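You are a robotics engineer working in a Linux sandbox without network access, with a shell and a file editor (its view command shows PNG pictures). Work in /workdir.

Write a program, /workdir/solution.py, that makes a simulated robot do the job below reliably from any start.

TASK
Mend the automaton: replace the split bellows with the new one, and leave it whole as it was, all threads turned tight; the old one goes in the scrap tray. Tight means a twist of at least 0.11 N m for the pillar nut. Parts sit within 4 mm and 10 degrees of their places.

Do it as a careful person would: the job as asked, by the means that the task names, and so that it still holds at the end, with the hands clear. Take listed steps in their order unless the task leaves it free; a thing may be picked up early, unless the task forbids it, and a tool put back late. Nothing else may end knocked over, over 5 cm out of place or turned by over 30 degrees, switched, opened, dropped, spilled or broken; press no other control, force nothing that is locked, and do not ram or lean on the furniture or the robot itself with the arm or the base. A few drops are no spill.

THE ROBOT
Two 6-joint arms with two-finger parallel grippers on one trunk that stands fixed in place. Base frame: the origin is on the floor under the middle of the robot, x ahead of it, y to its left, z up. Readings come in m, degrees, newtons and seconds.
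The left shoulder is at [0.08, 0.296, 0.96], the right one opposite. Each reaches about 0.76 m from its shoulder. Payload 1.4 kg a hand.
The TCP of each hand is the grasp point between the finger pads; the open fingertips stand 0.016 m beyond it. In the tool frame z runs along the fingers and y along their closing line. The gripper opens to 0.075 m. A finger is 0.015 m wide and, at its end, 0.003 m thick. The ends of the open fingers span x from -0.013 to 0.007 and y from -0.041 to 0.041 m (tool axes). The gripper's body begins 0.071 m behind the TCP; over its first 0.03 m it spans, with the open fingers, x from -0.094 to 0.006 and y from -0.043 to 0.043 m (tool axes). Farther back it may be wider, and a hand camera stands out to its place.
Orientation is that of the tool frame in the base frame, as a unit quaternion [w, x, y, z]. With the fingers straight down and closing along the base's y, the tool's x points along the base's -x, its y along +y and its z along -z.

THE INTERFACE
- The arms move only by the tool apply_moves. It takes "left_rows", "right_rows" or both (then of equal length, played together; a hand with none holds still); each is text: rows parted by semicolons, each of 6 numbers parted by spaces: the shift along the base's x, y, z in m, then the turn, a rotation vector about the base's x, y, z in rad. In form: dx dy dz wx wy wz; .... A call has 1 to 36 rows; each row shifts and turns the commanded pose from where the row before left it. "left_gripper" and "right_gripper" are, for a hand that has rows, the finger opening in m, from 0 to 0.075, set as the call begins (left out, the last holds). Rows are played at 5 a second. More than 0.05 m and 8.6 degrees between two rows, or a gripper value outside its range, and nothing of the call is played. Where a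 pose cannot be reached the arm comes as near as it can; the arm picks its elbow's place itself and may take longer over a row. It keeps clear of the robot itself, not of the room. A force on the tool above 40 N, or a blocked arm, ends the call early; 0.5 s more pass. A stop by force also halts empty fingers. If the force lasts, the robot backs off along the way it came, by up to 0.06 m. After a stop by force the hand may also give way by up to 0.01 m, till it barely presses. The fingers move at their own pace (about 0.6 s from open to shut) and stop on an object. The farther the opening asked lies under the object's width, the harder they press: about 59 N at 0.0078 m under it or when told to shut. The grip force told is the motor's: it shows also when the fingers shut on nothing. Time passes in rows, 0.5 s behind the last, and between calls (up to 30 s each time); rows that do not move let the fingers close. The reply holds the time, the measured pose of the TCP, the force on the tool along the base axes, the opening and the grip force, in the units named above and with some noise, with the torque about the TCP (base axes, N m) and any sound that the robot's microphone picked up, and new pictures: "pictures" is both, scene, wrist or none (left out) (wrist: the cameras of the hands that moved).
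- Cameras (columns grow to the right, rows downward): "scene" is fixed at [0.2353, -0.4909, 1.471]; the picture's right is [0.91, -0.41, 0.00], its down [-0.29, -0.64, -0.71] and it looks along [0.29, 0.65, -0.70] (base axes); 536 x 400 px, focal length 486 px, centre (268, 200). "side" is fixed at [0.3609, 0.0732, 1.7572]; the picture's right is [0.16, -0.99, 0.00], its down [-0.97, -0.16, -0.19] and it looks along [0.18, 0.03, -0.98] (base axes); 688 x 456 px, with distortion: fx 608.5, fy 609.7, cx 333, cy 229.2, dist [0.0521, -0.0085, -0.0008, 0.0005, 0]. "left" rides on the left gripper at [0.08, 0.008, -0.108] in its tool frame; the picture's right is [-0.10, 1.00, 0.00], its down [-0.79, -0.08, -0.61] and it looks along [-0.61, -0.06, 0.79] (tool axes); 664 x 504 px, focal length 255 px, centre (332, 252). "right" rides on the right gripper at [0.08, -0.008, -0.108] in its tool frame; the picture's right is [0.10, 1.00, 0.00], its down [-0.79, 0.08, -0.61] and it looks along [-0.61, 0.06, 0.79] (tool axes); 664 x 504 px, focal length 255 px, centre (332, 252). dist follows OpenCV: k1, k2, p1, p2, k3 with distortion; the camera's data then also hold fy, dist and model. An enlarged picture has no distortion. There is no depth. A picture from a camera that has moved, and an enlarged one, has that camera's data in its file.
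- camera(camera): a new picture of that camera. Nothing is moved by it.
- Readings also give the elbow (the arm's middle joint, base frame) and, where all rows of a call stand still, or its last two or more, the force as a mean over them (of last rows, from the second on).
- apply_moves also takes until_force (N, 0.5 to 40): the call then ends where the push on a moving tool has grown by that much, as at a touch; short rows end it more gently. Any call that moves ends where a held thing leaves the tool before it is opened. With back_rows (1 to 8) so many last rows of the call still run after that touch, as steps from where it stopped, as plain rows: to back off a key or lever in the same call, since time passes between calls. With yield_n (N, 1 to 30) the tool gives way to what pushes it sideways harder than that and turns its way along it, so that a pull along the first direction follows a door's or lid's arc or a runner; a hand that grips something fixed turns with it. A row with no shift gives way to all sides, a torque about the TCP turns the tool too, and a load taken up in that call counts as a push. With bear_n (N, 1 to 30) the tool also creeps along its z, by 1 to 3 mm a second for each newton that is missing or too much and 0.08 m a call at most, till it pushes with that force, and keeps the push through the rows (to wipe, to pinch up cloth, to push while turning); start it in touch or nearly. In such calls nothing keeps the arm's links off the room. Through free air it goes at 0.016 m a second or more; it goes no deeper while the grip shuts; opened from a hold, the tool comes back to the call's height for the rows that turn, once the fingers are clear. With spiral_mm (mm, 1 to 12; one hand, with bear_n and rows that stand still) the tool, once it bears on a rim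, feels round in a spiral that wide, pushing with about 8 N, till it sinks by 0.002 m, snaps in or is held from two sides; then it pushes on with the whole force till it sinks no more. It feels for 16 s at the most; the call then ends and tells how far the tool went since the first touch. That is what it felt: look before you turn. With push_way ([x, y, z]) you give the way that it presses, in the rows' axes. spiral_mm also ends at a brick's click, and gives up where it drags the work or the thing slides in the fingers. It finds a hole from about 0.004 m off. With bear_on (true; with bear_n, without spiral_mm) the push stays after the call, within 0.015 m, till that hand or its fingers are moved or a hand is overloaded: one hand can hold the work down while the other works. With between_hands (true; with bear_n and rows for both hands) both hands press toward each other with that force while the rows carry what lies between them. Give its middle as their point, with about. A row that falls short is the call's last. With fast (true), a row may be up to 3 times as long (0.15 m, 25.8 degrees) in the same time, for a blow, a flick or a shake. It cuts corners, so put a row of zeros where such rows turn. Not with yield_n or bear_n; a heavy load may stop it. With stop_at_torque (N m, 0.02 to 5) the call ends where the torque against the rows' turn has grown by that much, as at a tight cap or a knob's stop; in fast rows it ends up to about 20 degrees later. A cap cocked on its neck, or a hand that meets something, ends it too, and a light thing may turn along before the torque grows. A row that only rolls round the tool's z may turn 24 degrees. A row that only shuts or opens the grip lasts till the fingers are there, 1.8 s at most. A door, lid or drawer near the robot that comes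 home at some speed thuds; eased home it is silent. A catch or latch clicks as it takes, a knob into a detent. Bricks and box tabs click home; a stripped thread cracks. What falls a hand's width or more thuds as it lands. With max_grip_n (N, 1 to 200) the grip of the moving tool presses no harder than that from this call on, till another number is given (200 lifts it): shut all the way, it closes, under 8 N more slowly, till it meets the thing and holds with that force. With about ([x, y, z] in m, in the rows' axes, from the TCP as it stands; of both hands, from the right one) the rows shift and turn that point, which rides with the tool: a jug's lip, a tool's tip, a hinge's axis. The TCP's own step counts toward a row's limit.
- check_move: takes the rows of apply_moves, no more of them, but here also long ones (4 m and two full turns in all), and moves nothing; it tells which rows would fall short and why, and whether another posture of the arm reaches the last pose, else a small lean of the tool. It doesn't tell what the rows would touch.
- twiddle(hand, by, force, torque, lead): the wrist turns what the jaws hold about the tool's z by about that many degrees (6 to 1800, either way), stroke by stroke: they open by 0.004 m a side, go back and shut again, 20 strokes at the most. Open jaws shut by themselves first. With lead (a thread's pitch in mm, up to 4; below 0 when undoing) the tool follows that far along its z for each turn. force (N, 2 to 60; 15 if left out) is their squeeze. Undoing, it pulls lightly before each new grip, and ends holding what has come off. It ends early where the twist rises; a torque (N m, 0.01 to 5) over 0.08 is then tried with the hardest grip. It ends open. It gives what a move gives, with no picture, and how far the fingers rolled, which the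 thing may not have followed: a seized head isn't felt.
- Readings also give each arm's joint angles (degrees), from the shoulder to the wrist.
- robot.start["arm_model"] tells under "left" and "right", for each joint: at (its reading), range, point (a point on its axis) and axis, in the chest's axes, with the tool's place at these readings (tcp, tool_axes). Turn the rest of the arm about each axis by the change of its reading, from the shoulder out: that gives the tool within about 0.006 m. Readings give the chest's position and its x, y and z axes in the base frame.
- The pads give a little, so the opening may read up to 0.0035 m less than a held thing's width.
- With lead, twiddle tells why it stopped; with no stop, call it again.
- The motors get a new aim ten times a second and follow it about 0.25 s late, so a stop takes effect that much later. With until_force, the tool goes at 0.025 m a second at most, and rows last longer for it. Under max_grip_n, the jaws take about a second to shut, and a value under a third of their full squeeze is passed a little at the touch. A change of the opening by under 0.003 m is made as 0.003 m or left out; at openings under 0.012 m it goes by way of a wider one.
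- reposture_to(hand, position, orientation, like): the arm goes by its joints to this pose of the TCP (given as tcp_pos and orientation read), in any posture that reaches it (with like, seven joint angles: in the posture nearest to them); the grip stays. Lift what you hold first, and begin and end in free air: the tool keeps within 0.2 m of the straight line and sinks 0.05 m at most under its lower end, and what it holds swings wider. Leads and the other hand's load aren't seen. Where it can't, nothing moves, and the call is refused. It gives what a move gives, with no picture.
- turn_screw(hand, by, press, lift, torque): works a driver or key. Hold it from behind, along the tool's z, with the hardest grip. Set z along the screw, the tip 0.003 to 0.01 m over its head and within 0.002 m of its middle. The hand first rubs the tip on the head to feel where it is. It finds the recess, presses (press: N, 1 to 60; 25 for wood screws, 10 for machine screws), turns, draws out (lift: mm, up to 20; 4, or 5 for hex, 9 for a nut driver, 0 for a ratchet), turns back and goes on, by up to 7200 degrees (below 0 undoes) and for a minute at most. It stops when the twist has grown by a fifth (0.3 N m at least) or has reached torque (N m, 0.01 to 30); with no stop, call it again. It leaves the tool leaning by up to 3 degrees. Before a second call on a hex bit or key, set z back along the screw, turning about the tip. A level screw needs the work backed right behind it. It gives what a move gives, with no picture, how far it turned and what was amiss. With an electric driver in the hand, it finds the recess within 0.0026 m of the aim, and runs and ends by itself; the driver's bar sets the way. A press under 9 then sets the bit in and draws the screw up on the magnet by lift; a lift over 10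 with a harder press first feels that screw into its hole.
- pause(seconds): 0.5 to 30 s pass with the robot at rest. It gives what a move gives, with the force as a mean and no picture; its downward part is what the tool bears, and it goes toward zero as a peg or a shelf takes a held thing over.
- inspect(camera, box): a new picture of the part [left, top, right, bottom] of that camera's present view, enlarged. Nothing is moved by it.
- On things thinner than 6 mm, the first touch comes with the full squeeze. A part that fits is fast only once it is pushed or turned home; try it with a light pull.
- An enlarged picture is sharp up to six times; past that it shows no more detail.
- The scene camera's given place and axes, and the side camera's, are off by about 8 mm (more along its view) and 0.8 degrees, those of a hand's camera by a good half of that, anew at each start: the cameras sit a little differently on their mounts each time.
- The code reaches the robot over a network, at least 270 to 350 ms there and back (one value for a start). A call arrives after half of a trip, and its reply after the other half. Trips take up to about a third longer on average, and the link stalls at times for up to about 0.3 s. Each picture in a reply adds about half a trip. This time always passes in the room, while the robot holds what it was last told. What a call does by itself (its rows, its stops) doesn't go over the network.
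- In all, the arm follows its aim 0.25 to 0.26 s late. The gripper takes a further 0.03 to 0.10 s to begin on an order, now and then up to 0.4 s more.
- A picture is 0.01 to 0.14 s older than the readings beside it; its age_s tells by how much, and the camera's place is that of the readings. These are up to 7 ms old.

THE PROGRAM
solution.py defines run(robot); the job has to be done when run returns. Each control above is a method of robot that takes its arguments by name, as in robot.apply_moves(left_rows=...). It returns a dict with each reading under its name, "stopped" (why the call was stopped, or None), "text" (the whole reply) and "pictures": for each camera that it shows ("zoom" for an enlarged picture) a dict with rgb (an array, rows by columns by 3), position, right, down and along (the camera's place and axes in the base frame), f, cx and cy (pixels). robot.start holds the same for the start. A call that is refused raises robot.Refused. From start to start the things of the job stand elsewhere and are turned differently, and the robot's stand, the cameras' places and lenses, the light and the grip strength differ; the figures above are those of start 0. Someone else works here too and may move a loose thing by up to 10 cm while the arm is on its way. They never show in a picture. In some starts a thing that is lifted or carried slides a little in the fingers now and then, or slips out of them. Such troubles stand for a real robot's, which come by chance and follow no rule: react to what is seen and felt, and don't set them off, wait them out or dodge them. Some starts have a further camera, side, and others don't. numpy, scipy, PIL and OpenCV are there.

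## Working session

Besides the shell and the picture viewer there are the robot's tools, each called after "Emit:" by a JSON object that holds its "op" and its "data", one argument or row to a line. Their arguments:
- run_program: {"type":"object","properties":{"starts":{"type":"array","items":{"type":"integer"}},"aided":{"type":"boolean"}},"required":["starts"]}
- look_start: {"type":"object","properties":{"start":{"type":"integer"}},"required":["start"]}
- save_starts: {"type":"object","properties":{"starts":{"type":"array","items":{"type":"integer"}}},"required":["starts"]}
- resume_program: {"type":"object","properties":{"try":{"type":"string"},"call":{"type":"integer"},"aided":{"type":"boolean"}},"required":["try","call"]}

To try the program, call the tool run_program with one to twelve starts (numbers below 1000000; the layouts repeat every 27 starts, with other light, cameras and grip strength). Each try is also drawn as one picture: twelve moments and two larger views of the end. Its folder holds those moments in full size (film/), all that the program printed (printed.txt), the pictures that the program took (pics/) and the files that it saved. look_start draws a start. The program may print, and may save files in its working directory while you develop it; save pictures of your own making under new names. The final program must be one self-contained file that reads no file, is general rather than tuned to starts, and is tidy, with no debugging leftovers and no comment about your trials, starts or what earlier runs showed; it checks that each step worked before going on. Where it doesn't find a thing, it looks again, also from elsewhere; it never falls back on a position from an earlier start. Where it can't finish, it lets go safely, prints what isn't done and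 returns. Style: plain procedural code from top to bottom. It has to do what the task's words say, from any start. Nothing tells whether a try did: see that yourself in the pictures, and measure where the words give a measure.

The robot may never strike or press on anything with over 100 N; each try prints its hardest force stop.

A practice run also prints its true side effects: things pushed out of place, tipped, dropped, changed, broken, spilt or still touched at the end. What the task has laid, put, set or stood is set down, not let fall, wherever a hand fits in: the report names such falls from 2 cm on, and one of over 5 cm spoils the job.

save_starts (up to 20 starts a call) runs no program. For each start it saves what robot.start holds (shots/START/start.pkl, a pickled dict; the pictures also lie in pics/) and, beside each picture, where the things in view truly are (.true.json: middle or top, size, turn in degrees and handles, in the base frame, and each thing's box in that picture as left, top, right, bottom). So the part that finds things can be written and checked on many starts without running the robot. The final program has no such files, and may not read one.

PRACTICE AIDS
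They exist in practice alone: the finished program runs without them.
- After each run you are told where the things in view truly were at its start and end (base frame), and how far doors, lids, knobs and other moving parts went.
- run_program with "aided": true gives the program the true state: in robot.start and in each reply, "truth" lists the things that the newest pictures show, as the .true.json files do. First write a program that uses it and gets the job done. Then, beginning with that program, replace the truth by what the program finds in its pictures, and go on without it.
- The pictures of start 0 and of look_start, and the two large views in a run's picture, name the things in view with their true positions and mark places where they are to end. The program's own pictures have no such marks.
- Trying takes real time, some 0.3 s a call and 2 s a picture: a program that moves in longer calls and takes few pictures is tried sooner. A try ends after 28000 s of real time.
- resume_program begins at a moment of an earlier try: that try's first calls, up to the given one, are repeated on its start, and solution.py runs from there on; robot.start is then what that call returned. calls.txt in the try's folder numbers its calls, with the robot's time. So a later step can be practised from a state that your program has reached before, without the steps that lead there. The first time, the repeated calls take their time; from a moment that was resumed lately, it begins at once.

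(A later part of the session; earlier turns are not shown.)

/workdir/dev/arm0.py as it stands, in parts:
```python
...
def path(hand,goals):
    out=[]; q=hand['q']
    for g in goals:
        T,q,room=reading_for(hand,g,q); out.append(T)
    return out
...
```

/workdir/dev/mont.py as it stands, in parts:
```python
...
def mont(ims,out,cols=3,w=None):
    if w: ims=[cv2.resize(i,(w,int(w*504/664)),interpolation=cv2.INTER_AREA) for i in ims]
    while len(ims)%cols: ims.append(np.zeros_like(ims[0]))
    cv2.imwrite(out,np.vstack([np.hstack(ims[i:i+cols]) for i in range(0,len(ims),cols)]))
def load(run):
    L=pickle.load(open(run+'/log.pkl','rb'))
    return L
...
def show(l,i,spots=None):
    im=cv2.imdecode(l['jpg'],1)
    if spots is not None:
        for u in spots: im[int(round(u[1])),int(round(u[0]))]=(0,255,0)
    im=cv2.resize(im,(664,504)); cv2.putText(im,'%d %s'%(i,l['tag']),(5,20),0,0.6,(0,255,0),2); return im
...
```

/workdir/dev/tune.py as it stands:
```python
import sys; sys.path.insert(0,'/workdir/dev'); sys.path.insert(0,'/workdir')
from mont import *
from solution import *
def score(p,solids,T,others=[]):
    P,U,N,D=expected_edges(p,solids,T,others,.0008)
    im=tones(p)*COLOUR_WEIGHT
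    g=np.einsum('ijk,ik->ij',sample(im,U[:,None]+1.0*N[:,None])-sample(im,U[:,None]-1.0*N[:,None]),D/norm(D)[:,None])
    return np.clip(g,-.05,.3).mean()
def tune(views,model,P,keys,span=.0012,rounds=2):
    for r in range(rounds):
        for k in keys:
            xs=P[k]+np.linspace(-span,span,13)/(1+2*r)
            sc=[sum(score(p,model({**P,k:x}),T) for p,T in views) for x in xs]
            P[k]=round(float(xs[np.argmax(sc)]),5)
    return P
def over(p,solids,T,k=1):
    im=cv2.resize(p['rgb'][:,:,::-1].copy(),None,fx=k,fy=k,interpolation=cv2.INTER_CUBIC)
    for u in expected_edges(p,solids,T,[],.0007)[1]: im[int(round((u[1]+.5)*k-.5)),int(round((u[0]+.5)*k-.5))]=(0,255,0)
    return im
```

```bash
cd /workdir && cat src/f_moves.py
```

```text
# ---------------------------------------------------------------- finding a way

def clearance(solids, poses, things):
    """How near some solids come to these things when they are taken to these poses."""
    points = edge_points(solids_of(things, np.eye(4)), .002)
    return min(distance_to(solids, apply(inv(pose), points)).min() for pose in poses)


def suits(job, hand, thing, pose, ease=1):
    """Whether the open hand fits at a pose by this thing, and the arm reaches it and above it.

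    With an `ease` of 1 the arm has room to spare there; with 0 it just gets there.
    """
    return (readings_for(hand, [pose, raised(pose, .03 + .03 * ease)])[1] > 1 + 4 * ease
            and clearance(hand_solids(thing['opening']), [pose], all_but(job, thing)) > .002 * ease - .001)


def from_shoulder(hand, pose):
    return pose[:3, 3] - hand['chest'] - hand['arm']['point'][0]


def bearing(hand, pose):
    """The yaw at which the fingers point straight away from the shoulder."""
    way = from_shoulder(hand, pose)
    return np.degrees(np.arctan2(way[1], way[0]))


def awkwardness(hand, pose):
    return abs((yaw_of(pose) - bearing(hand, pose) + 180) % 360 - 180)


def load_of(job, hand):
    return next((thing for thing in job['things'].values() if thing['parent'] is hand), None)


def holds(hand, thing):
    return abs(hand['gap'] - thing['width']) < .004


def check_hold(job, hand):
    thing = load_of(job, hand)
    if thing and not holds(hand, thing):
        raise Mishap(f"the {thing['name']} has slipped out of the fingers")


def load_lead(job, hand):
    """The lead that the command has to keep on the arm for the weight in the hand."""
    thing = load_of(job, hand)
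    return lead_of(hand) * bool(thing and thing['weight'])


def within_reach(job, hand, pose):
    """A pose, drawn in toward the shoulder as far as the arm needs."""
    outward = upright((0, 0, 0), bearing(hand, pose))[:3, 0]
    trials = (frame(-shift * outward) @ pose for shift in np.arange(0, .16, .008))
    return next((trial for trial in trials
                 if readings_for(hand, [changed(trial, load_lead(job, hand))])[1] > 1), pose)


def carry(job, hand, *goals, **options):
    """Move through these poses, or as near to them as the arm reaches, and keep the load."""
    goals = [within_reach(job, hand, goal) for goal in goals]
    commands = [changed(reading, load_lead(job, hand)) for reading in readings_for(hand, goals)[0]]
    free = play(job, hand, commands, **options)
    check_hold(job, hand)
    if not free and norm(difference(hand['pose'], goals[-1])[:3]) > .02:
        raise Mishap(f"the {hand['name']} arm was stopped on its way")


def go(job, hand, goal, **options):
    """Move to a pose, over whatever stands in the way and no higher than that takes."""
    load = with_riders(job, hand)
    solids = hand_solids(hand['gap']) + solids_of(load, hand['pose'])
    table = where(job['things']['bed'])[2, 3]
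    for height in np.arange(.035, .18, .015):
        start, end = [raised(pose, max(0, table + height - apply(pose, points_of(solids))[:, 2].min()))
                      for pose in (hand['pose'], goal)]
        way = [within_reach(job, hand, between(start, end, share)) for share in np.linspace(0, 1, 9)]
        steps = [between(a, b, share) for a, b in zip(way, way[1:]) for share in np.linspace(0, 1, 4)]
        if clearance(solids, steps, all_but(job, hand)) > .015:
            break
    say('  go height %.3f' % height)  #dev
    carry(job, hand, between(hand['pose'], start, .5), *way, between(end, goal, .5), goal,
          stride=.015 if load else .03, rest=1, **options)


def draw_back(job, hand, height=.03):
    carry(job, hand, raised(hand['pose'], height), stride=.01, rest=1)


def park(job, hand):
    aside = grasp((.3, np.sign(hand['arm']['point'][0][1]) * .33, 1.), 0, 10)
    if norm(difference(hand['pose'], aside)[:3]) > .05:
        go(job, hand, aside)


def make_way(job, hand):
    for other in job['hands'].values():
        if other is not hand:
            park(job, other)


def lookouts(job, hand, centre, count=8):
    """Take the hand to one place after another from which it overlooks a part of the table."""
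    poses = [grasp(np.maximum(centre + (x, y, .22), (.28, -1, 0)), 0, tilt)
             for x, y, tilt in ((-.09, 0, 20), (-.04, .12, 20), (-.12, .06, 0), (-.04, -.12, 20),
                                (-.12, -.06, 0), (.03, 0, 30), (0, .2, 30), (0, -.2, 30))]
    for pose in [pose for pose in poses if readings_for(hand, [pose])[1] > 3][:count]:
        go(job, hand, pose, gap=None if load_of(job, hand) else WIDE_OPEN)
        yield pose


def find(job, hand, thing, centre):
    """Search the table for a thing from several sides: first round a place, then round the bed."""
    bed = job['things']['bed']
    for middle, reach in ((centre, .2), (where(bed)[:3, 3], .4)):
        for _ in lookouts(job, hand, middle):
            if thing is not bed:
                sight_bed(job, hand, FAR)
            if spot(job, hand, thing, middle, reach):
                say('FOUND', thing['name'], mm(where(thing)), thing['axis'])  #dev
                tr(job, hand, thing)  #dev
                return
    raise Mishap(f"the {thing['name']} can't be found")


def bare_spots(job, thing, near, poses):
    """Where on the bare table a held thing has room in one of these poses; the roomy and near ones first."""
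    cells, size = job['cells'], norm(job['cells'][0, 1] - job['cells'][0, 0])
    clear = distance_to(solids_of(all_but(job, thing), np.eye(4)), cells.reshape(-1, 3) + (0, 0, .003))
    bare = cv2.medianBlur(job['bare'].astype(np.uint8), 3) & (clear.reshape(cells.shape[:2]) > 0)
    room = cv2.distanceTransform(np.pad(bare[1:-1, 1:-1], 1), cv2.DIST_L2, 5) * size
    places, spots = cells[::4, ::4].reshape(-1, 3), []
    for cost, pose in poses:
        rim = apply(pose, edge_points(thing['solids'], .01))
        margins = sample(room, (rim[:, None] + places - cells[0, 0])[..., :2] / size).min(0)
        costs = cost + norm(places - near) - 5 * np.minimum(margins, .04)
        spots += [(cost, frame(place) @ pose)
                  for cost, place, margin in zip(costs, places, margins) if margin > .02]
    return [pose for _, pose in sorted(spots, key=lambda spot: spot[0])]


# ---------------------------------------------------------------- taking and placing

def choose_hold(job, hand, thing, goals):
    """The hand's pose on a thing that suits its present place and one of its goals, if any."""
    options = []
    for cost, hold in thing['holds']:
        ends = [goal @ hold for goal in goals or [where(thing)]]
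        for end in sorted(ends, key=lambda pose: awkwardness(hand, pose))[:3]:
            poses = (where(thing) @ hold, end)
            options.append((cost + max(awkwardness(hand, pose) for pose in poses), hold, poses))
    for ease in (1, .5):
        for _, hold, poses in sorted(options, key=lambda option: option[0])[:200]:
            if all(suits(job, hand, thing, pose, ease) for pose in poses):
                say('HOLD', thing['name'], 'yaw %.0f tilt %.0f ease %g' % (yaw_of(poses[0]), np.degrees(np.arccos(-hold[2, 2])), ease))  #dev
                return hold
    raise Mishap(f"the hand can't get at the {thing['name']}")


def choose_goal(job, hand, thing, goals, swings=(0,)):
    """The first of these poses to which the hand can take what it holds, with room for some swings."""
    for ease in (1, .5, 0):
        for goal in goals[:400]:
            if all(suits(job, hand, thing, goal @ inv(thing['pose']) @ swung(angle), ease) for angle in swings):
                return goal
    raise Mishap(f"the hand can't reach a place for the {thing['name']}")


def handiest(hand, thing, goals):
    return sorted(goals, key=lambda goal: awkwardness(hand, goal @ inv(thing['pose'])))


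def seats(job, thing):
    """The poses in which a part comes to rest in its place on the bed."""
    return [where(job['things']['bed']) @ thing['home'] @ upright((0, 0, thing['proud']), yaw)
            for yaw in thing['yaws']]


def reach_round(job, hand, thing, hold):
    """Bring the open fingers round a thing, looking again at each stage of the way."""
    go(job, hand, raised(where(thing) @ hold, .08), gap=thing['opening'])
    if not rides_on(thing, job['things']['bed']):
        sight_bed(job, hand, FAR[:1])
    locate(job, hand, thing, FAR)
    above = where(thing) @ hold
    carry(job, hand, raised(above, .06), raised(above, .025), stride=.015, rest=1)
    locate(job, hand, thing)
    settle(job, hand, raised(where(thing) @ hold, .02), .001)
    nudge(job, hand, where(thing) @ hold, stride=.007)
    locate(job, hand, thing)
    settle(job, hand, where(thing) @ hold)
    state(job, hand, 'round', thing)  #dev


def sink(job, hand, goal, steer=.4, lead=None):
    """Lower the hand toward a pose till it bears on something; gives the lead it had in free air."""
    if lead is None:
        lead = lead_of(hand)[2]
    while lead_of(hand)[2] > lead - .006 and hand['pose'][2, 3] > goal[2, 3] - .02:
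        change = steer * difference(hand['pose'], goal)
        change[2] = -.002
        free = play(job, hand, [changed(hand['command'], change)])
        state(job, hand, 'sink')  #dev
        check_hold(job, hand)
        if not free:
            break
    return lead


def lift(job, hand, thing, hold):
    """Lift what the fingers have shut on, which is now in the middle between them."""
    if not holds(hand, thing):
        raise Mishap(f"the fingers have missed the {thing['name']}")
    start, before = hand['pose'], dict(pose=thing['pose'], parent=thing['parent'])
    put(thing, where(thing), hand)
    thing['pose'][1, 3] -= (thing['pose'] @ hold @ PINCH)[1, 3]
    for height in (.008, .016, .024, .032):
        nudge(job, hand, raised(start, height), stride=.004, rest=2)
        state(job, hand, 'lift')  #dev
        check_hold(job, hand)
        if before['parent'] and hand['force'][2] < -5 - thing['weight']:
            travel(job, hand, start, stride=.004)
            set_fingers(job, hand, thing['opening'])
            thing.update(before)
            raise Mishap(f"the {thing['name']} is stuck")


def pick(job, hand, thing, goals=()):
    """Pick a thing up; the plate lies so flat on the table that the fingertips feel for it."""
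    hold = choose_hold(job, hand, thing, goals)
    flat = thing['parent'] is None and thing['name'] == 'plate'
    reach_round(job, hand, thing, raised(hold, .006 * flat))
    if flat:
        sink(job, hand, where(thing) @ hold)
    set_fingers(job, hand, 0, FULL_GRIP)
    state(job, hand, 'closed', thing)  #dev
    lift(job, hand, thing, hold)


def sight_load(job, hand, thing):
    """Learn how a thing lies in the fingers now, for it may have slid or swung in them."""
    before = thing['pose']
    seen = look_at(job, hand, thing, (.001, .03), (.002,), if_hidden=where(thing))
    for angle in (0, 10, -10, 20, -20, 35, -35):
        if seen is None:
            thing['pose'] = swung(angle) @ before
            seen = look_at(job, hand, thing, (.004, .15), (.008,))
    thing['pose'] = before if seen is None else inv(hand['pose']) @ seen
    tr(job, hand, thing)  #dev
    return seen is not None


def lies_fast(job, hand, thing):
    """Whether a held thing is still in good order over the bed.

    The brass plate shows too faintly on the brass bed to be measured anew there.
    """
    if thing['name'] == 'plate':
        return look_at(job, hand, thing, (.001, .03), (.002,), if_hidden=where(thing)) is not None
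    return sight_load(job, hand, thing)


def release(job, hand, thing, parent=None):
    """Take the strain out of the arm, then open the fingers."""
    play(job, hand, [raised(hand['reading'], -.001)], stride=.004)
    put(thing, where(thing), parent)
    set_fingers(job, hand, thing['opening'])
    state(job, hand, 'open', thing)  #dev


def set_down(job, hand, thing, goal):
    """Stand a thing on the table or in the tray, and draw the hand back."""
    sight_load(job, hand, thing)
    pose = goal @ inv(thing['pose'])
    carry(job, hand, raised(pose, .018), stride=.008)
    sink(job, hand, pose)
    release(job, hand, thing)
    put(thing, levelled(where(thing), hand['pose'][:3, 3]))
    draw_back(job, hand)


def seat(job, hand, thing):
    """Lower a held part over its guide into its place on the bed, and let go of it."""
    bed = job['things']['bed']
    if not sight_load(job, hand, thing):
        raise Mishap(f"the {thing['name']} has moved in the fingers")
    home = inv(where(bed)) @ choose_goal(job, hand, thing, handiest(hand, thing, seats(job, thing)))
    entry = thing['entry'] - thing['proud']

    def over(height):
        return raised(where(bed) @ home, height) @ inv(thing['pose'])

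    def look(reaches):
        locate(job, hand, bed, reaches)
        if not lies_fast(job, hand, thing) or not suits(job, hand, thing, over(0), -.2):
            raise Mishap(f"the {thing['name']} has moved in the fingers")

    go(job, hand, over(entry + .03))
    look(FAR)
    carry(job, hand, over(entry + .025), over(entry + .01), stride=.008)
    look(NEAR)
    for height in np.linspace(.006, .003, 6):
        nudge(job, hand, over(entry + height), .7)
        check_hold(job, hand)
        locate(job, hand, bed)
        miss = difference(where(thing), where(bed) @ home)
        state(job, hand, 'aim', thing)  #dev
        if norm(miss[:2]) + .05 * abs(miss[5]) < .0008:
            break
    lead = sink(job, hand, over(0))
    for tries in range(14):
        if hand['pose'][2, 3] < over(.003)[2, 3]:
            say('SEATED', thing['name'], 'tries', tries)  #dev
            release(job, hand, thing, bed)
            thing['pose'] = raised(thing['home'], thing['proud'])
            return draw_back(job, hand)
        sight_bed(job, hand)
        state(job, hand, 'stall', thing)  #dev
        change = difference(hand['pose'], over(0))
        change[:2] += .00015 * tries * np.array([np.cos(2.4 * tries), np.sin(2.4 * tries)])
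        change[2] = .002
        play(job, hand, [changed(hand['command'], change)])
        state(job, hand, 'shift', thing)  #dev
        sink(job, hand, over(0), .3, lead)
    nudge(job, hand, over(entry + .025), stride=.004)
    raise Mishap(f"the {thing['name']} won't go into its place")


def sight_seated(job, hand, thing):
    """How a part lies at its place on the bed, seen from here or else from above; or None."""
    bed = job['things']['bed']

    def look():
        return look_at(job, hand, thing, (.003, .1), NEAR) if sight_bed(job, hand) else None

    seen = look()
    if seen is None:
        others = (look() for _ in lookouts(job, hand, where(bed)[:3, 3], 3))
        seen = next((pose for pose in others if pose is not None), None)
    tr(job, hand, thing)  #dev
    return seen


def lies_right(job, hand, thing):
    """Whether a part is seen to sit squarely in its place."""
    thing.update(pose=thing['home'], parent=job['things']['bed'])
    seen = sight_seated(job, hand, thing)
    if seen is None:
        raise Mishap(f"the {thing['name']} isn't seen in its place")
    miss = difference(where(thing), seen)
    if norm(miss[:3]) < .003 and norm(miss[3:]) < np.radians(5):
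        return True
    put(thing, seen, job['things']['bed'])
    return False


# ---------------------------------------------------------------- the nuts

def plan_strokes(job, hand, nut):
    """Choose the tilt and the two end yaws of the strokes at a nut: wide, upright and handy.

    The hand looks from the yaw nearest to the bed's front, where the finch hides least.
    """
    handy = bearing(hand, where(nut)) - yaw_of(where(nut))
    yaws = handy + np.arange(-70, 81, 10)
    plans = []
    for tilt in (15, 20, 25, 30, 35):
        good = [suits(job, hand, nut, where(nut) @ grasp(NUT_PINCH, yaw, tilt), .6) for yaw in yaws]
        plans += [(yaws[b] - yaws[a] - 4 * tilt - .2 * abs((yaws[a] + yaws[b]) / 2 - handy), tilt, yaws[a], yaws[b])
                  for b in range(len(yaws)) for a in range(max(0, b - 11), b - 3) if all(good[a:b + 1])]
    if not plans:
        raise Mishap(f"the hand can't turn the {nut['name']}")
    _, tilt, low, high = max(plans)
    nut.update(tilt=tilt, ends=(low, high), view=np.clip(0, low, high), step=(high - low) / 360 * PITCH)
    say('PLAN', np.round(max(plans)))  #dev


def on_nut(nut, yaw):
    return grasp(NUT_PINCH, yaw, nut['tilt'])


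def swing(job, hand, nut, end, gap, force=30, **options):
    """Shut or open the fingers, then swing the hand round the nut's axis to a yaw."""
    start = yaw_of(inv(where(nut)) @ hand['pose'])
    yaws = np.linspace(start, end, int(abs(end - start) / 20.5) + 2)[1:]
    return travel(job, hand, *[where(nut) @ on_nut(nut, yaw) for yaw in yaws], gap=gap,
                  wait=2 if gap else 4, max_grip_n=force, fast=True, turn=25, **options)


def rise_of(nut):
    return nut['pose'][2, 3] - NUT_Z


def set_rise(nut, rise):
    nut['pose'] = raised(nut['home'], np.clip(rise, 0, THREAD))


def measure_rise(job, hand, nut):
    """How far a nut stands above the plate, as seen between the open fingers."""
    swing(job, hand, nut, nut['view'], nut['opening'], rest=1)
    locate(job, hand, nut)
    seen = look_at(job, hand, nut, (.0004, .0004, .003, .01, .01, .01), (.003, .006))
    rise = rise_of(nut) + (0 if seen is None else seen[2, 3] - where(nut)[2, 3])
    say('  rise %.2f (thought %.2f)' % (rise * 1000, rise_of(nut) * 1000))  #dev
    tr(job, hand, nut)  #dev
    return rise


def begin_strokes(job, hand, nut):
    """Learn the hand's true pose along the stroke, and set the fingers round the nut."""
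    set_rise(nut, rise_of(nut))
    plan_strokes(job, hand, nut)
    go(job, hand, raised(where(nut) @ on_nut(nut, nut['view']), .08), gap=nut['opening'])
    locate(job, hand, nut, FAR)
    for yaw in nut['ends']:
        go(job, hand, raised(where(nut) @ on_nut(nut, yaw), .035))
        sight_bed(job, hand)
    reach_round(job, hand, nut, on_nut(nut, nut['view']))
    for yaw in nut['ends']:
        swing(job, hand, nut, yaw, nut['opening'], rest=1)
        sight_bed(job, hand)


def unscrew(job, hand, nut):
    """Turn a nut off its thread, counting the turns and watching it rise, and lift it."""
    begin_strokes(job, hand, nut)
    (start, end), rise = nut['ends'], rise_of(nut)
    for _ in range(8):
        rise = min(rise, measure_rise(job, hand, nut) + .001)
        for _ in range(int(2.8 * PITCH / nut['step']) + 1):
            swing(job, hand, nut, start, nut['opening'])
            if not swing(job, hand, nut, end, 0) or not holds(hand, nut):
                raise Mishap(f"the {nut['name']} can't be turned")
            rise += nut['step']
            set_rise(nut, rise)
            if rise > THREAD + 1.2 * PITCH:
                set_fingers(job, hand, 0, FULL_GRIP)
                return lift(job, hand, nut, on_nut(nut, end))
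    raise Mishap(f"the {nut['name']} doesn't come off")


def run_down(job, hand, nut):
    """Turn a nut down its thread till it meets the plate."""
    end, start = nut['ends']
    free = True
    for _ in range(9):
        rise = measure_rise(job, hand, nut)
        if not free and rise < .0015:
            return set_rise(nut, 0)
        for _ in range(int(3 * PITCH / nut['step'])):
            set_rise(nut, rise - .001)
            swing(job, hand, nut, start, nut['opening'])
            free = swing(job, hand, nut, end, 0, 20, stop_at_torque=.15)
            state(job, hand, 'cw', nut)  #dev
            if not holds(hand, nut):
                raise Mishap(f"the fingers have missed the {nut['name']}")
            rise -= nut['step']
            if not free:
                break
        set_rise(nut, rise)
    raise Mishap(f"the {nut['name']} doesn't run down its thread")


def tighten(job, hand, nut):
    """Turn a nut on in small steps till the twist is well over what counts as tight."""
    end, start = nut['ends']
    for _ in range(5):
        swing(job, hand, nut, start, nut['opening'])
        set_fingers(job, hand, 0, 33)
        twists = [0]
        for yaw in np.arange(start, end, -3)[1:]:
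            travel(job, hand, where(nut) @ on_nut(nut, yaw), rest=2)
            state(job, hand, 'tight', nut)  #dev
            twists.append(hand['torque'][2])
            if holds(hand, nut) and min(twists[-2:]) > .27:
                set_fingers(job, hand, nut['opening'])
                swing(job, hand, nut, nut['view'], nut['opening'])
                return draw_back(job, hand)
    raise Mishap(f"the {nut['name']} doesn't get tight")
```

```bash
cd /workdir && cat src/g_job.py dev/hooks.py dev/mk.py dev/e11.py
```

```text
# ---------------------------------------------------------------- the job

BENCH = np.array([.46, .05, .74])  # the part of the bench before the robot, where the search begins
ATTEMPTS = 6


def new_job(robot):
    job = dict(robot=robot, things={})
    job['hands'] = {side: new_hand(job, side) for side in ('left', 'right')}
    bed = add_thing(job, 'bed', frame(BENCH), None, [standing(bed_solids(), range(-30, 31, 6))])
    for name, kind, place in (('plate', plate_kind(), (0, 0, PLATE_Z)),
                              ('old bellows', bellows_kind(OLD_FOLDS), (0, BELLOWS_Y, FLOOR_Z)),
                              ('left nut', nut_kind(), (0, PILLAR_Y, NUT_Z)),
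                              ('right nut', nut_kind(), (0, -PILLAR_Y, NUT_Z))):
        add_thing(job, name, frame(place), bed, home=frame(place), **kind)
    add_thing(job, 'finch', frame(), job['things']['plate'], [standing(finch_solids(), ())])
    return job


def calibrate_camera(job, hand):
    """Picture the fingertips before several grounds, on the way out to the side."""
    side, pictures = np.sign(hand['arm']['point'][0][1]), []
    for y, tilt in ((.13, 0), (.22, 0), (.33, 0), (.33, 15), (.22, 15), (.38, -8)):
        travel(job, hand, grasp((.3, side * y, .98), 0, tilt), gap=WIDE_OPEN, rest=1)
        pictures.append(fingertip_picture(job, hand))
        if len(pictures) >= 3 and calibrate(hand, pictures):
            return park(job, hand)
    raise Mishap(f"the {hand['name']} camera doesn't show the fingertips")


def survey(job):
    """Find the automaton, the bare parts of the table round it and the new bellows."""
    left, bed = job['hands']['left'], job['things']['bed']
    calibrate_camera(job, job['hands']['right'])
    calibrate_camera(job, left)
    find(job, left, bed, BENCH)
    sight_bed(job, left, FAR[1:])
    middle = where(bed)[:3, 3]
    x, y = np.meshgrid(np.arange(.25, middle[0] + .15, .005), middle[1] + np.arange(-.25, .35, .005))
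    job.update(cells=np.dstack([x, y, 0 * x + middle[2]]), bare=np.zeros(x.shape, bool))
    for _ in lookouts(job, left, middle + (0, .05, 0), 4):
        if sight_bed(job, left, FAR):
            scan_table(job, left)
    new = add_thing(job, 'new bellows', frame(), None, home=job['things']['old bellows']['home'],
                    **bellows_kind(NEW_FOLDS))
    find(job, left, new, middle + (0, .05, 0))


def look_again(job, hand, thing):
    """After a mishap: lift the hand clear and find out where the bed and the thing are."""
    bed = job['things']['bed']
    table = where(bed)[2, 3]
    below = upright(np.r_[where(thing)[:2, 3], table], yaw_of(where(thing)))
    if thing['parent'] is hand and not holds(hand, thing):
        put(thing, below)
    held = thing['parent'] is hand
    if not held:
        set_fingers(job, hand, thing['opening'])
    draw_back(job, hand, np.clip(table + .15 - hand['pose'][2, 3], 0, .03 if held else .1))
    if not sight_bed(job, hand, FAR):
        find(job, hand, bed, where(bed)[:3, 3])
    if held:
        return
    if thing['parent'] is bed or (stands(thing) and norm(below[:2, 3] - seats(job, thing)[0][:2, 3]) < .03):
        put(thing, where(thing) if thing['parent'] is bed else seats(job, thing)[0], bed)
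        seen = sight_seated(job, hand, thing)
        if seen is not None:
            return put(thing, seen, bed)
    put(thing, below)
    find(job, hand, thing, below[:3, 3])


def lay_down(job, hand, thing, near, poses, swings=(0,)):
    """Set a held thing down near a place, on a spot that is seen to be bare."""
    goal = choose_goal(job, hand, thing, bare_spots(job, thing, near, poses), swings)
    for _ in range(4):
        say('SPOT', mm(inv(where(job['things']['bed'])) @ goal))  #dev
        go(job, hand, raised(goal, .04) @ inv(thing['pose']))
        sight_bed(job, hand, FAR[:1])
        scan_table(job, hand)
        spots = bare_spots(job, thing, near, poses)
        if any(np.allclose(spot, goal) for spot in spots):
            return set_down(job, hand, thing, goal)
        goal = choose_goal(job, hand, thing, spots, swings)
    raise Mishap(f"there is no room for the {thing['name']}")


def lay_aside(job, hand, thing):
    """Stand a part on the bare table, unless it is there already."""
    if thing['parent'] is None:
        return
    if thing['parent'] is not hand:
        (unscrew if thing['proud'] else pick)(job, hand, thing)
    lay_down(job, hand, thing, where(thing)[:3, 3],
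             [(.001 * abs(yaw), upright((0, 0, 0), yaw_of(where(thing)) + yaw)) for yaw in (0, -30, 30, -60, 60)])
    locate(job, hand, thing)


def righting(job, hand, thing):
    """Where and how to lay a held thing down as nearly upright as the hand can lean.

    It is laid before the bed and crosswise to the arm, where the hand can also lean
    the other way, to take it for a further turn.
    """
    front = where(job['things']['bed']) @ frame((-.13, 0, 0))
    height, tilt = max(((grasp((0, 0, 0), 0, tilt) @ thing['pose'])[2, :3] @ thing['axis'], tilt) for tilt in LOW_TILTS)
    poses = [grasp((0, 0, 0), bearing(hand, front) + yaw, tilt) @ thing['pose'] for yaw in (-90, -65, 65, 90)]
    say('TURN to tilt', tilt, 'lean %.0f' % np.degrees(np.arccos(height * .9999)))  #dev
    return (front[:3, 3], [(0, grounded(thing['solids'], pose)) for pose in poses],
            (0,) if height > .9 else (0, np.sign(tilt) * np.ptp(LOW_TILTS)))


def stand_up(job, hand, thing):
    """Turn a thing that has fallen over upright, in as many grips as that takes."""
    for _ in range(5):
        if thing['parent'] is None:
            if stands(thing):
                return
            pick(job, hand, thing)
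        lay_down(job, hand, thing, *righting(job, hand, thing))
        find(job, hand, thing, where(thing)[:3, 3])
    raise Mishap(f"the {thing['name']} won't stand up")


def scrap(job, hand, thing):
    """Put the old bellows in the tray."""
    middle = where(job['things']['bed'])[:3, 3]
    tray = job['things'].get('tray') or add_thing(job, 'tray', frame(), None, [standing(tray_solids(), range(0, 180, 10))])
    insides = [upright((0, 0, .004), yaw) for yaw in ANY_YAW]
    if thing['parent'] is not hand:
        any(sight_bed(job, hand, FAR[1:]) for _ in lookouts(job, hand, middle - (0, .05, 0)))
        find(job, hand, tray, middle - (0, .27, 0))
        pick(job, hand, thing, [where(tray) @ pose for pose in insides])
    goals = handiest(hand, thing, [where(tray) @ pose for pose in insides])
    inside = inv(where(tray)) @ choose_goal(job, hand, thing, goals)
    go(job, hand, raised(where(tray) @ inside, .045) @ inv(thing['pose']))
    if not sight_loose(job, hand, tray, FAR):
        find(job, hand, tray, where(tray)[:3, 3])
    go(job, hand, raised(where(tray) @ inside, .04) @ inv(thing['pose']))
    set_down(job, hand, thing, where(tray) @ inside)
    sight_loose(job, hand, thing)
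    if (np.abs(inv(where(tray)) @ where(thing))[:3, 3] > (.045, .03, .018)).any():
        raise Mishap('the old bellows is not in the tray')


def bring(job, hand, thing):
    """Take a part from the table to its place; one that is held or sits askew is gripped anew."""
    lay_aside(job, hand, thing)
    if not stands(thing):
        nearer = min(job['hands'].values(), key=lambda hand: norm(from_shoulder(hand, where(thing))))
        persist(job, nearer, stand_up, thing)
        make_way(job, hand)
    pick(job, hand, thing, seats(job, thing))
    seat(job, hand, thing)


def put_in(job, hand, thing):
    """Put the new bellows or the plate in its place."""
    if thing['parent'] is job['things']['bed'] and lies_right(job, hand, thing):
        return
    bring(job, hand, thing)
    if not lies_right(job, hand, thing):
        raise Mishap(f"the {thing['name']} doesn't sit right")


def screw_on(job, hand, nut):
    """Set a nut on its stud, run it down and tighten it."""
    if nut['parent'] is not job['things']['bed']:
        bring(job, hand, nut)
    begin_strokes(job, hand, nut)
    run_down(job, hand, nut)
    tighten(job, hand, nut)
    if not lies_right(job, hand, nut):
        raise Mishap(f"the {nut['name']} doesn't sit right")


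def persist(job, hand, step, thing):
    """Do a step, and after a mishap look again and take it up from where things are."""
    for attempt in range(ATTEMPTS):
        try:
            job['tag'] = step.__name__  #dev
            say('=====', step.__name__, thing['name'], hand['reply']['time_s'])  #dev
            make_way(job, hand)
            if attempt:
                look_again(job, hand, thing)
            return step(job, hand, thing)
        except Mishap as mishap:
            say('MISHAP', mishap)  #dev
            tr(job, hand, thing)  #dev
            if attempt == ATTEMPTS - 1:
                raise Impasse(mishap)
            print(f'Trying again: {mishap}.')


def clear_hand(job, hand):
    """Stand what the hand still holds on the table, and take the hand away."""
    thing = load_of(job, hand)
    try:
        if thing and holds(hand, thing):
            lay_aside(job, hand, thing)
    except Mishap as mishap:
        print(f'While letting go: {mishap}.')
    try:
        if thing and thing['parent'] is hand:
            if holds(hand, thing):
                sink(job, hand, raised(hand['pose'], where(job['things']['bed'])[2, 3] - where(thing)[2, 3]))
            release(job, hand, thing)
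        if hand['gap'] < .03:
            set_fingers(job, hand, .035)
        park(job, hand)
    except Mishap as mishap:
        print(f'While drawing back: {mishap}.')


STEPS = (('left', lay_aside, 'left nut', 'take off the left nut'),
         ('left', lay_aside, 'right nut', 'take off the right nut'),
         ('left', lay_aside, 'plate', 'lift off the top plate'),
         ('right', scrap, 'old bellows', 'put the split bellows in the tray'),
         ('left', put_in, 'new bellows', 'put in the new bellows'),
         ('left', put_in, 'plate', 'put back the top plate'),
         ('left', screw_on, 'left nut', 'screw on the left nut'),
         ('left', screw_on, 'right nut', 'screw on the right nut'))


def run(robot):
    job, done = new_job(robot), 0
    try:
        survey(job)
        for side, step, name, _ in STEPS:
            checkpoint(job, done)  #dev
            persist(job, job['hands'][side], step, job['things'][name])
            done += 1
        print('The bellows is changed and both nuts are tight.')
    except (Mishap, Impasse, robot.Refused) as mishap:
        say('GAVE UP', mishap)  #dev
        print(f'Stopped: {mishap}. Not done: ' + '; '.join(step[3] for step in STEPS[done:]) + '.')
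    for hand in job['hands'].values():
        clear_hand(job, hand)
# ---- development hooks
import pickle, base64, zlib, time
np.set_printoptions(precision=2, suppress=True, linewidth=200)
LOG = []
def say(*a):
    with open('log.txt', 'a') as f: print(*a, file=f)
def mm(T): return np.r_[T[:3, 3] * 1000, np.degrees(turn_of(T))]
def md(e): return np.r_[e[:3] * 1000, np.degrees(e[3:])]
def keep_picture(job, hand, reply):
    p = reply['pictures']['zoom']
    LOG.append(dict(tag=job.get('tag', ''), jpg=cv2.imencode('.jpg', p['rgb'][:, :, ::-1], [1, 93])[1], pic={k: p[k] for k in ('f', 'cx', 'cy')},
        truth=reply.get('truth'), side=hand['name'], true=hand['pose'], mount=hand['mount'], gap=hand['gap'], read=hand['reading'], q=hand['joints'],
        things={n: (where(t), t['parent'] and t['parent']['name'], next(i for i, s in enumerate(t['stances']) if s['solids'] is t['solids'])) for n, t in job['things'].items()}))
def note_fit(job, hand, thing, picture, solids, others, prior, pose, quality, reach):
    LOG[-1].update(thing=thing['name'], prior=prior, pose=pose, quality=quality, tag=LOG[-1]['tag'] + ' ' + thing['name'] + ' %.2f' % quality,
        spots=expected_edges(picture, solids, pose, others, .0007)[1].astype(np.float32))
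    d = difference(eye(hand) @ prior, eye(hand) @ pose)
    if thing['name'] == 'bed': d = difference(hand['pose'], where(thing) @ inv(pose) @ hand['mount'])
    say('  #%d look %s %s q %.2f reach %g' % (len(LOG) - 1, hand['name'][0], thing['name'], quality, reach), md(d).round(1))
def state(job, hand, tag, thing=None):
    r = hand['reply']; n = hand['name']; B = inv(where(job['things']['bed'])); T = B @ hand['pose'] @ PINCH
    thing = thing or load_of(job, hand)
    say(' %-6s' % tag, 't', r['time_s'], 'pinch', (T[:3, 3] * 1000).round(1), 'yaw %.0f' % yaw_of(T), 'lag', md(difference(hand['reading'], hand['command']))[:3].round(1), 'F', r[n + '_force'], 'Tz', r[n + '_torque'][2], 'gap', hand['gap'],
        ('thing %s' % mm(B @ where(thing)).round(1)) if thing else '', [l for l in r['text'].split('\n') if 'sound' in l or 'heard' in l] or '')
TRUE = {'left nut': 'pillar nut', 'right nut': 'pillar nut', 'plate': 'top plate', 'old bellows': 'split bellows', 'new bellows': 'new bellows', 'bed': 'movement bed'}
def tr(job, hand, thing):
    T = LOG[-1]['truth'] if LOG else None
    if T: say('    TR', [(t['name'][:9], t['centre'], t['yaw'], t['tilt']) for t in T if 'centre' in t and t['name'] in (TRUE.get(thing['name']), 'movement bed')])
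def true_thing(job, n):
    t = [t for t in job['robot'].start['truth'] if t['name'] == n and 'centre' in t][0]
    return upright(np.r_[t['centre'][:2], .74], t['yaw'] + 90)
class Counter:
    def __init__(s, robot): s._r = robot; s.n = 0
    def __getattr__(s, k):
        v = getattr(s._r, k)
        if k in ('start', 'Refused'): return v
        def f(**kw):
            s.n += 1
            return v(**kw)
        return f
def checkpoint(job, number):
    job['done'] = number + len(ALL_STEPS) - len(STEPS); name = str(job['done'])
    r = job.pop('robot'); pickle.dump(job, open('ck_%s.pkl' % name, 'wb')); job['robot'] = r
    say('CHECKPOINT', name, 'call', r.n, 'wall', round(time.time() - T0)); pickle.dump(LOG, open('log.pkl', 'wb'))
def restore(robot):
    job = pickle.loads(zlib.decompress(base64.b64decode(STATE))); job['robot'] = robot
    for t in job['things'].values():
        n = t['name']; k = next(i for i, s in enumerate(t['stances']) if s['solids'] is t['solids']) if 'stances' in t and not stands(t) else 0
        t.update(nut_kind() if 'nut' in n else plate_kind() if n == 'plate' else bellows_kind(NEW_FOLDS if 'new' in n else OLD_FOLDS) if 'bellows' in n else
                 dict(stances=[standing(globals()[n + '_solids'](), dict(bed=range(-30, 31, 6), tray=range(0, 180, 10), finch=())[n])]))
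        t.update(t['stances'][k])
    for hand in job['hands'].values():
        old = hand['reading']; take_reply(hand, robot.start)
        if norm(difference(old, hand['reading'])[:3]) > .002: hand['command'] = hand['reading']
    if 'on_restore' in globals(): on_restore(job)
    return job
def juggle(job, hand, thing):
    while thing.get('juggled', 0) < JUGGLE:
        if thing['parent'] is None: pick(job, hand, thing)
        lay_aside(job, hand, thing); thing['juggled'] = thing.get('juggled', 0) + 1
JUGGLE = globals().get('JUGGLE', 0)
if JUGGLE: STEPS = STEPS[:1] + (('left', juggle, 'left nut', 'j'),) + STEPS[1:4] + (('left', juggle, 'new bellows', 'j'),) + STEPS[4:5] + (('left', juggle, 'plate', 'j'),) + STEPS[5:]
ALL_STEPS = STEPS
if 'STATE' in globals():
    new_job = restore; survey = lambda job: None
    STEPS = globals().get('ONLY') or STEPS[pickle.loads(zlib.decompress(base64.b64decode(STATE)))['done']:]
_run = run
def run(robot):
    global T0; T0 = time.time()
    try: _run(Counter(robot))
    except Exception:
        import traceback; say(traceback.format_exc()); raise
    finally: pickle.dump(LOG, open('log.pkl', 'wb')); say('END wall', round(time.time() - T0))
"""mk.py [experiment.py|-] [checkpoint.pkl] -> solution.py ; mk.py final -> tidy build"""
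import sys,glob,base64,zlib,subprocess
src=''.join(open(f).read() for f in sorted(glob.glob('/workdir/src/*.py')))
a=sys.argv[1:]
if a and a[0]=='final':
    src=''.join(l for l in src.splitlines(True) if not l.rstrip().endswith('#dev'))
else:
    if a and a[0]!='-': src+=open(a[0]).read()
    if len(a)>1: src+='\nSTATE=%r\n'%base64.b64encode(zlib.compress(open(a[1],'rb').read()))
    src+='\n'+open('/workdir/dev/hooks.py').read()
open('/workdir/solution.py','w').write(src)
subprocess.run(['python3','-c','import solution'],cwd='/workdir')
# fake drops: the fingers open at a random point early in a carry
RNG = None
_carry = carry
def carry(job, hand, *goals, **options):
    global RNG
    thing = load_of(job, hand)
    if thing and len(goals) > 5 and job.get('armed', {}).get(thing['name'], 0) > 0 and job['tag'] != 'stand_up':
        RNG = RNG or np.random.default_rng(int(abs(job['robot'].start['left_tcp_pos'][0]) * 1e4))
        job['armed'][thing['name']] -= 1
        k = int(RNG.integers(0, 6))
        if k: _carry(job, hand, *goals[:k], **dict(options, rest=0))
        say('FAKE DROP', thing['name'], k, mm(inv(where(job['things']['bed'])) @ where(thing)).round())
        set_fingers(job, hand, thing['opening'])
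        check_hold(job, hand)
    return _carry(job, hand, *goals, **options)
def drops(count):
    def drop(job, hand, thing):
        job.setdefault('armed', {}).setdefault(thing['name'], count)
        lay_aside(job, hand, thing)
        if not stands(thing):
            persist(job, min(job['hands'].values(), key=lambda hand: norm(from_shoulder(hand, where(thing)))), stand_up, thing)
            make_way(job, hand); job['tag'] = 'drop'
        if job['armed'][thing['name']]:
            n = job['armed'].pop(thing['name'])
            try:
                pick(job, hand, thing, seats(job, thing))
                goal = choose_goal(job, hand, thing, handiest(hand, thing, seats(job, thing)))
                go(job, hand, raised(goal, thing['entry'] - thing['proud'] + .018) @ inv(thing['pose']))
            finally: job['armed'][thing['name']] = n
            lay_aside(job, hand, thing)
    return drop
def armed(step):
    def once(job, hand, thing):
        job.setdefault('armed', {}).setdefault(thing['name'], 1); step(job, hand, thing)
    return once
_persist = persist
def persist(job, hand, step, thing):
    try: _persist(job, hand, step, thing)
    except Impasse as e:
        if step is stand_up: raise
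        say('LOST', thing['name'], e); job['armed'][thing['name']] = 0
        if thing['parent'] is not hand: put(thing, frame((2, 2, 0)))
        clear_hand(job, hand)
_find = find
def find(job, hand, thing, centre):
    try: _find(job, hand, thing, centre)
    except Mishap as e: tr(job, hand, thing); raise Impasse(e)
STEPS = (('left', drops(3), 'left nut', 'a'), ('left', drops(3), 'right nut', 'b'), ('left', armed(lay_aside), 'plate', 'c'),
         ('right', armed(scrap), 'old bellows', 'd'), ('left', armed(put_in), 'new bellows', 'e'))
ATTEMPTS = 8
```

```bash
cd /workdir && grep -h -E "^tips|^mount" runs/01[79]_start*/log.txt | head -70; cat dev/refit.py dev/mont.py dev/lg.py dev/sm.py; ls runs/019_start31
```

```text
tips [-0.32 80.5  -0.24]
mount [ 0.86  4.91 -3.35  0.    0.   -0.  ]
tips [-0.08 82.4  -0.06]
mount [ 5.88  2.57 -3.66 -0.    0.   -0.  ]
tips [-0.48 81.5  -0.36]
mount [ 1.61  0.79 -4.95  0.   -0.   -0.  ]
tips [-0.56 86.5  -0.42]
mount [  4.68  -5.66 -12.7    0.    -0.     0.  ]
tips [-0.  75.5  0. ]
mount [-7.46 -4.04  1.98  0.    0.    0.  ]
tips [-0.16 77.4  -0.12]
mount [-1.57 -0.27  1.85 -0.    0.   -0.  ]
tips [-0.64 76.1  -0.48]
mount [-3.84 -1.5   3.23 -0.   -0.    0.  ]
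tips [-0.16 81.6  -0.12]
mount [ 2.7  -1.54 -4.37  0.    0.    0.  ]
tips [-0.16 83.2  -0.12]
mount [ 1.8  -5.83 -8.54 -0.   -0.   -0.  ]
tips [-0.32 82.9  -0.24]
mount [ 1.48  4.96 -8.21  0.   -0.    0.  ]
tips [-0.4 77.  -0.3]
mount [-4.18 -0.76  0.57  0.    0.    0.  ]
tips [ 0.08 81.4   0.06]
mount [ 2.11  0.62 -4.6  -0.   -0.   -0.  ]
tips [-0.48 79.3  -0.36]
mount [-2.46  1.63 -3.2  -0.   -0.    0.  ]
tips [-0.16 80.   -0.12]
mount [ 4.74 -4.36  0.64  0.    0.   -0.  ]
tips [ 0.08 78.1   0.06]
mount [ 3.82  3.39  4.24  0.    0.   -0.  ]
tips [ 0. 80. -0.]
mount [ 0.57 -1.22 -2.49  0.   -0.   -0.  ]
tips [ 0.24 73.7   0.18]
mount [-5.6   1.84  7.68  0.   -0.   -0.  ]
tips [-0.48 80.7  -0.36]
mount [ 1.37 -3.38 -3.65  0.    0.   -0.  ]
tips [ 0.32 78.9   0.24]
mount [-6.28 -1.82 -5.16  0.    0.   -0.  ]
tips [-0.16 79.2  -0.12]
mount [-1.84 -7.56 -2.51 -0.   -0.    0.  ]
tips [ 0.08 87.5   0.06]
tips [ 0.08 87.5   0.06]
tips [ 0.08 87.5   0.06]
tips [ 0.08 87.5   0.06]
tips [ 0.08 78.8   0.06]
mount [ 1.8   1.4   1.35 -0.   -0.   -0.  ]
tips [ 0.08 83.9   0.06]
mount [ 4.53 -2.9  -7.53 -0.    0.   -0.  ]
tips [-0.08 77.3  -0.06]
mount [-4.72  2.38 -0.3  -0.   -0.   -0.  ]
tips [ 0.08 78.8   0.06]
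mount [-0.9  -2.74 -0.91 -0.    0.    0.  ]
tips [ 0.72 78.5   0.54]
mount [-0.29 -1.64 -0.    0.   -0.   -0.  ]
tips [ 0.16 77.6   0.12]
mount [ 3.01 -2.12  4.57  0.   -0.    0.  ]
tips [-0.4 76.3 -0.3]
mount [-0.69 -0.57  5.1  -0.    0.    0.  ]
tips [-0.56 90.9  -0.42]
tips [-0.56 90.9  -0.42]
tips [-0.56 90.9  -0.42]
tips [-0.56 90.9  -0.42]
tips [-0.16 77.4  -0.12]
mount [-2.22  2.62  1.34  0.    0.   -0.  ]
tips [-0.32 83.1  -0.24]
mount [ 3.   -3.04 -7.25 -0.   -0.    0.  ]
tips [ 0.64 81.7   0.48]
mount [ 2.34  1.28 -5.05 -0.   -0.   -0.  ]
tips [-0.08 83.3  -0.06]
mount [ 7.46 -2.13 -4.55  0.    0.    0.  ]
"""helpers to redo logged fits offline"""
import sys; sys.path.insert(0,'/workdir/dev')
from tune import *
import solution
solution.say=lambda *a: None
MAKE={'bed':bed_solids,'plate':plate_solids,'finch':finch_solids,'left nut':nut_solids,'right nut':nut_solids,'tray':tray_solids,'old bellows':lambda:bellows_solids(OLD_FOLDS),'new bellows':lambda:bellows_solids(NEW_FOLDS)}
KIND={'left nut':nut_kind(),'right nut':nut_kind(),'old bellows':bellows_kind(OLD_FOLDS),'new bellows':bellows_kind(NEW_FOLDS)}
def make(T,a): return KIND[a]['stances'][T[a][2]]['solids'] if len(T[a])>2 and a in KIND else MAKE[a]()
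def scene(l):
    T=l['things']; n=l['thing']
    def rides(a): return a==n or (a in T and T[a][1] is not None and rides(T[a][1]))
    view=l['true']@inv(l['mount'])
    S=[b for a in T if rides(a) for b in placed(make(T,a),inv(T[n][0])@T[a][0])]
    O=[b for a in T if not rides(a) for b in placed(make(T,a),inv(view)@T[a][0])]+placed(hand_solids(l['gap']),l['mount'])
    ext=points_of([b for b in S if b['colour']]); return S,O,norm(np.ptp(ext,axis=0))/100
def marks(l,i):
    p=pic(l); S,O,sp=scene(l); P,U,N,D=expected_edges(p,S,l['pose'],O,sp)
    scale=p['f']/np.median(apply(l['pose'],P)[:,2]); off,w=seek_edges(p,U,N,D,int(max(3,.4*max(sp,.001)*scale)))
    im=cv2.resize(p['rgb'][:,:,::-1].copy(),None,fx=1.5,fy=1.5)
    for u,o,ww in zip(U,off,w): cv2.circle(im,(int(u[0]*1.5),int(u[1]*1.5)),1,(0,0,255) if ww==0 else (0,255,0) if abs(o)<max(1.05,.0005*scale) else (255,0,255),-1)
    return im
"""mont.py RUN "[idx]" cols width [overlay 0/1]"""
import pickle,sys,numpy as np,cv2
def mont(ims,out,cols=3,w=None):
    if w: ims=[cv2.resize(i,(w,int(w*504/664)),interpolation=cv2.INTER_AREA) for i in ims]
    while len(ims)%cols: ims.append(np.zeros_like(ims[0]))
    cv2.imwrite(out,np.vstack([np.hstack(ims[i:i+cols]) for i in range(0,len(ims),cols)]))
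def load(run):
    L=pickle.load(open(run+'/log.pkl','rb'))
    return L
def pic(l): return dict(l['pic'],rgb=cv2.imdecode(l['jpg'],1)[:,:,::-1])
def show(l,i,spots=None):
    im=cv2.imdecode(l['jpg'],1)
    if spots is not None:
        for u in spots: im[int(round(u[1])),int(round(u[0]))]=(0,255,0)
    im=cv2.resize(im,(664,504)); cv2.putText(im,'%d %s'%(i,l['tag']),(5,20),0,0.6,(0,255,0),2); return im
if __name__=='__main__':
    L=load(sys.argv[1]); a=sys.argv
    ims=[show(L[i],i,L[i].get('spots') if len(a)<6 or a[5]=='1' else None) for i in eval(a[2])]
    mont(ims,'/workdir/dev/out.png',int(a[3]) if len(a)>3 else 3,int(a[4]) if len(a)>4 else None)
"""lg.py RUN from_regex [n] [skip_regex]: compact log view"""
import sys,re
L=open(sys.argv[1]+'/log.txt').read().split('\n'); n=int(sys.argv[3]) if len(sys.argv)>3 else 60
i=next(k for k,l in enumerate(L) if re.search(sys.argv[2],l)); out=0
for l in L[i:]:
    if len(sys.argv)>4 and re.search(sys.argv[4],l): continue
    l=re.sub(r'np.float64|[\'",]','',l); l=re.sub(r'\s+',' ',l); l=re.sub(r'\[ ','[',l); l=re.sub(r'\. |\.\]',lambda m:m.group(0)[1],l); l=l.replace(' reach 0 ',' ').replace('look ','').replace('0.','.') if 0 else l.replace(' reach 0 ',' ').replace('look ','')
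    print(l[:210]); out+=1
    if out>=n: break
"""sm.py RUNPREFIX: one-glance summary of each try"""
import sys,glob,re
for d in sorted(glob.glob('/workdir/runs/%s_*'%sys.argv[1]),key=lambda d:int(d.split('start')[-1])):
    try: L=open(d+'/log.txt').read().split('\n')
    except Exception: print(d,'no log'); continue
    out=[]
    for l in L:
        if l.startswith('CHECKPOINT'): out.append('|%s@%s'%(l.split()[1],l.split()[3]))
        elif re.match('MISHAP|GAVE|BED MOVED|SEATED|END|.*Error',l): out.append(re.sub(r'\s+',' ',l).replace('MISHAP the','!').replace('SEATED','S').replace('variant ','v').replace(' tries ','/')[:70])
        elif l.startswith('STOP') and 'torque grew' not in l: out.append('STOP:'+re.sub(r'.*hand\)?:? ','',l)[:40])
    print(d.split('/')[-1],' '.join(out))
calls.txt
film
film.png
log.pkl
log.txt
pics
printed.txt
solution.py
```

```bash
cd /workdir && python3 - <<'E'
import sys; sys.path.insert(0,'dev')
from mont import *
ims=[]
for r,i in (('runs/019_start38',0),('runs/019_start31',0),('runs/019_start30',0),('runs/019_start30',3)):
    L=load(r); ims.append(show(L[i],i))
mont(ims,'dev/out.png',2,500)
E
```

```text
(no output)
```

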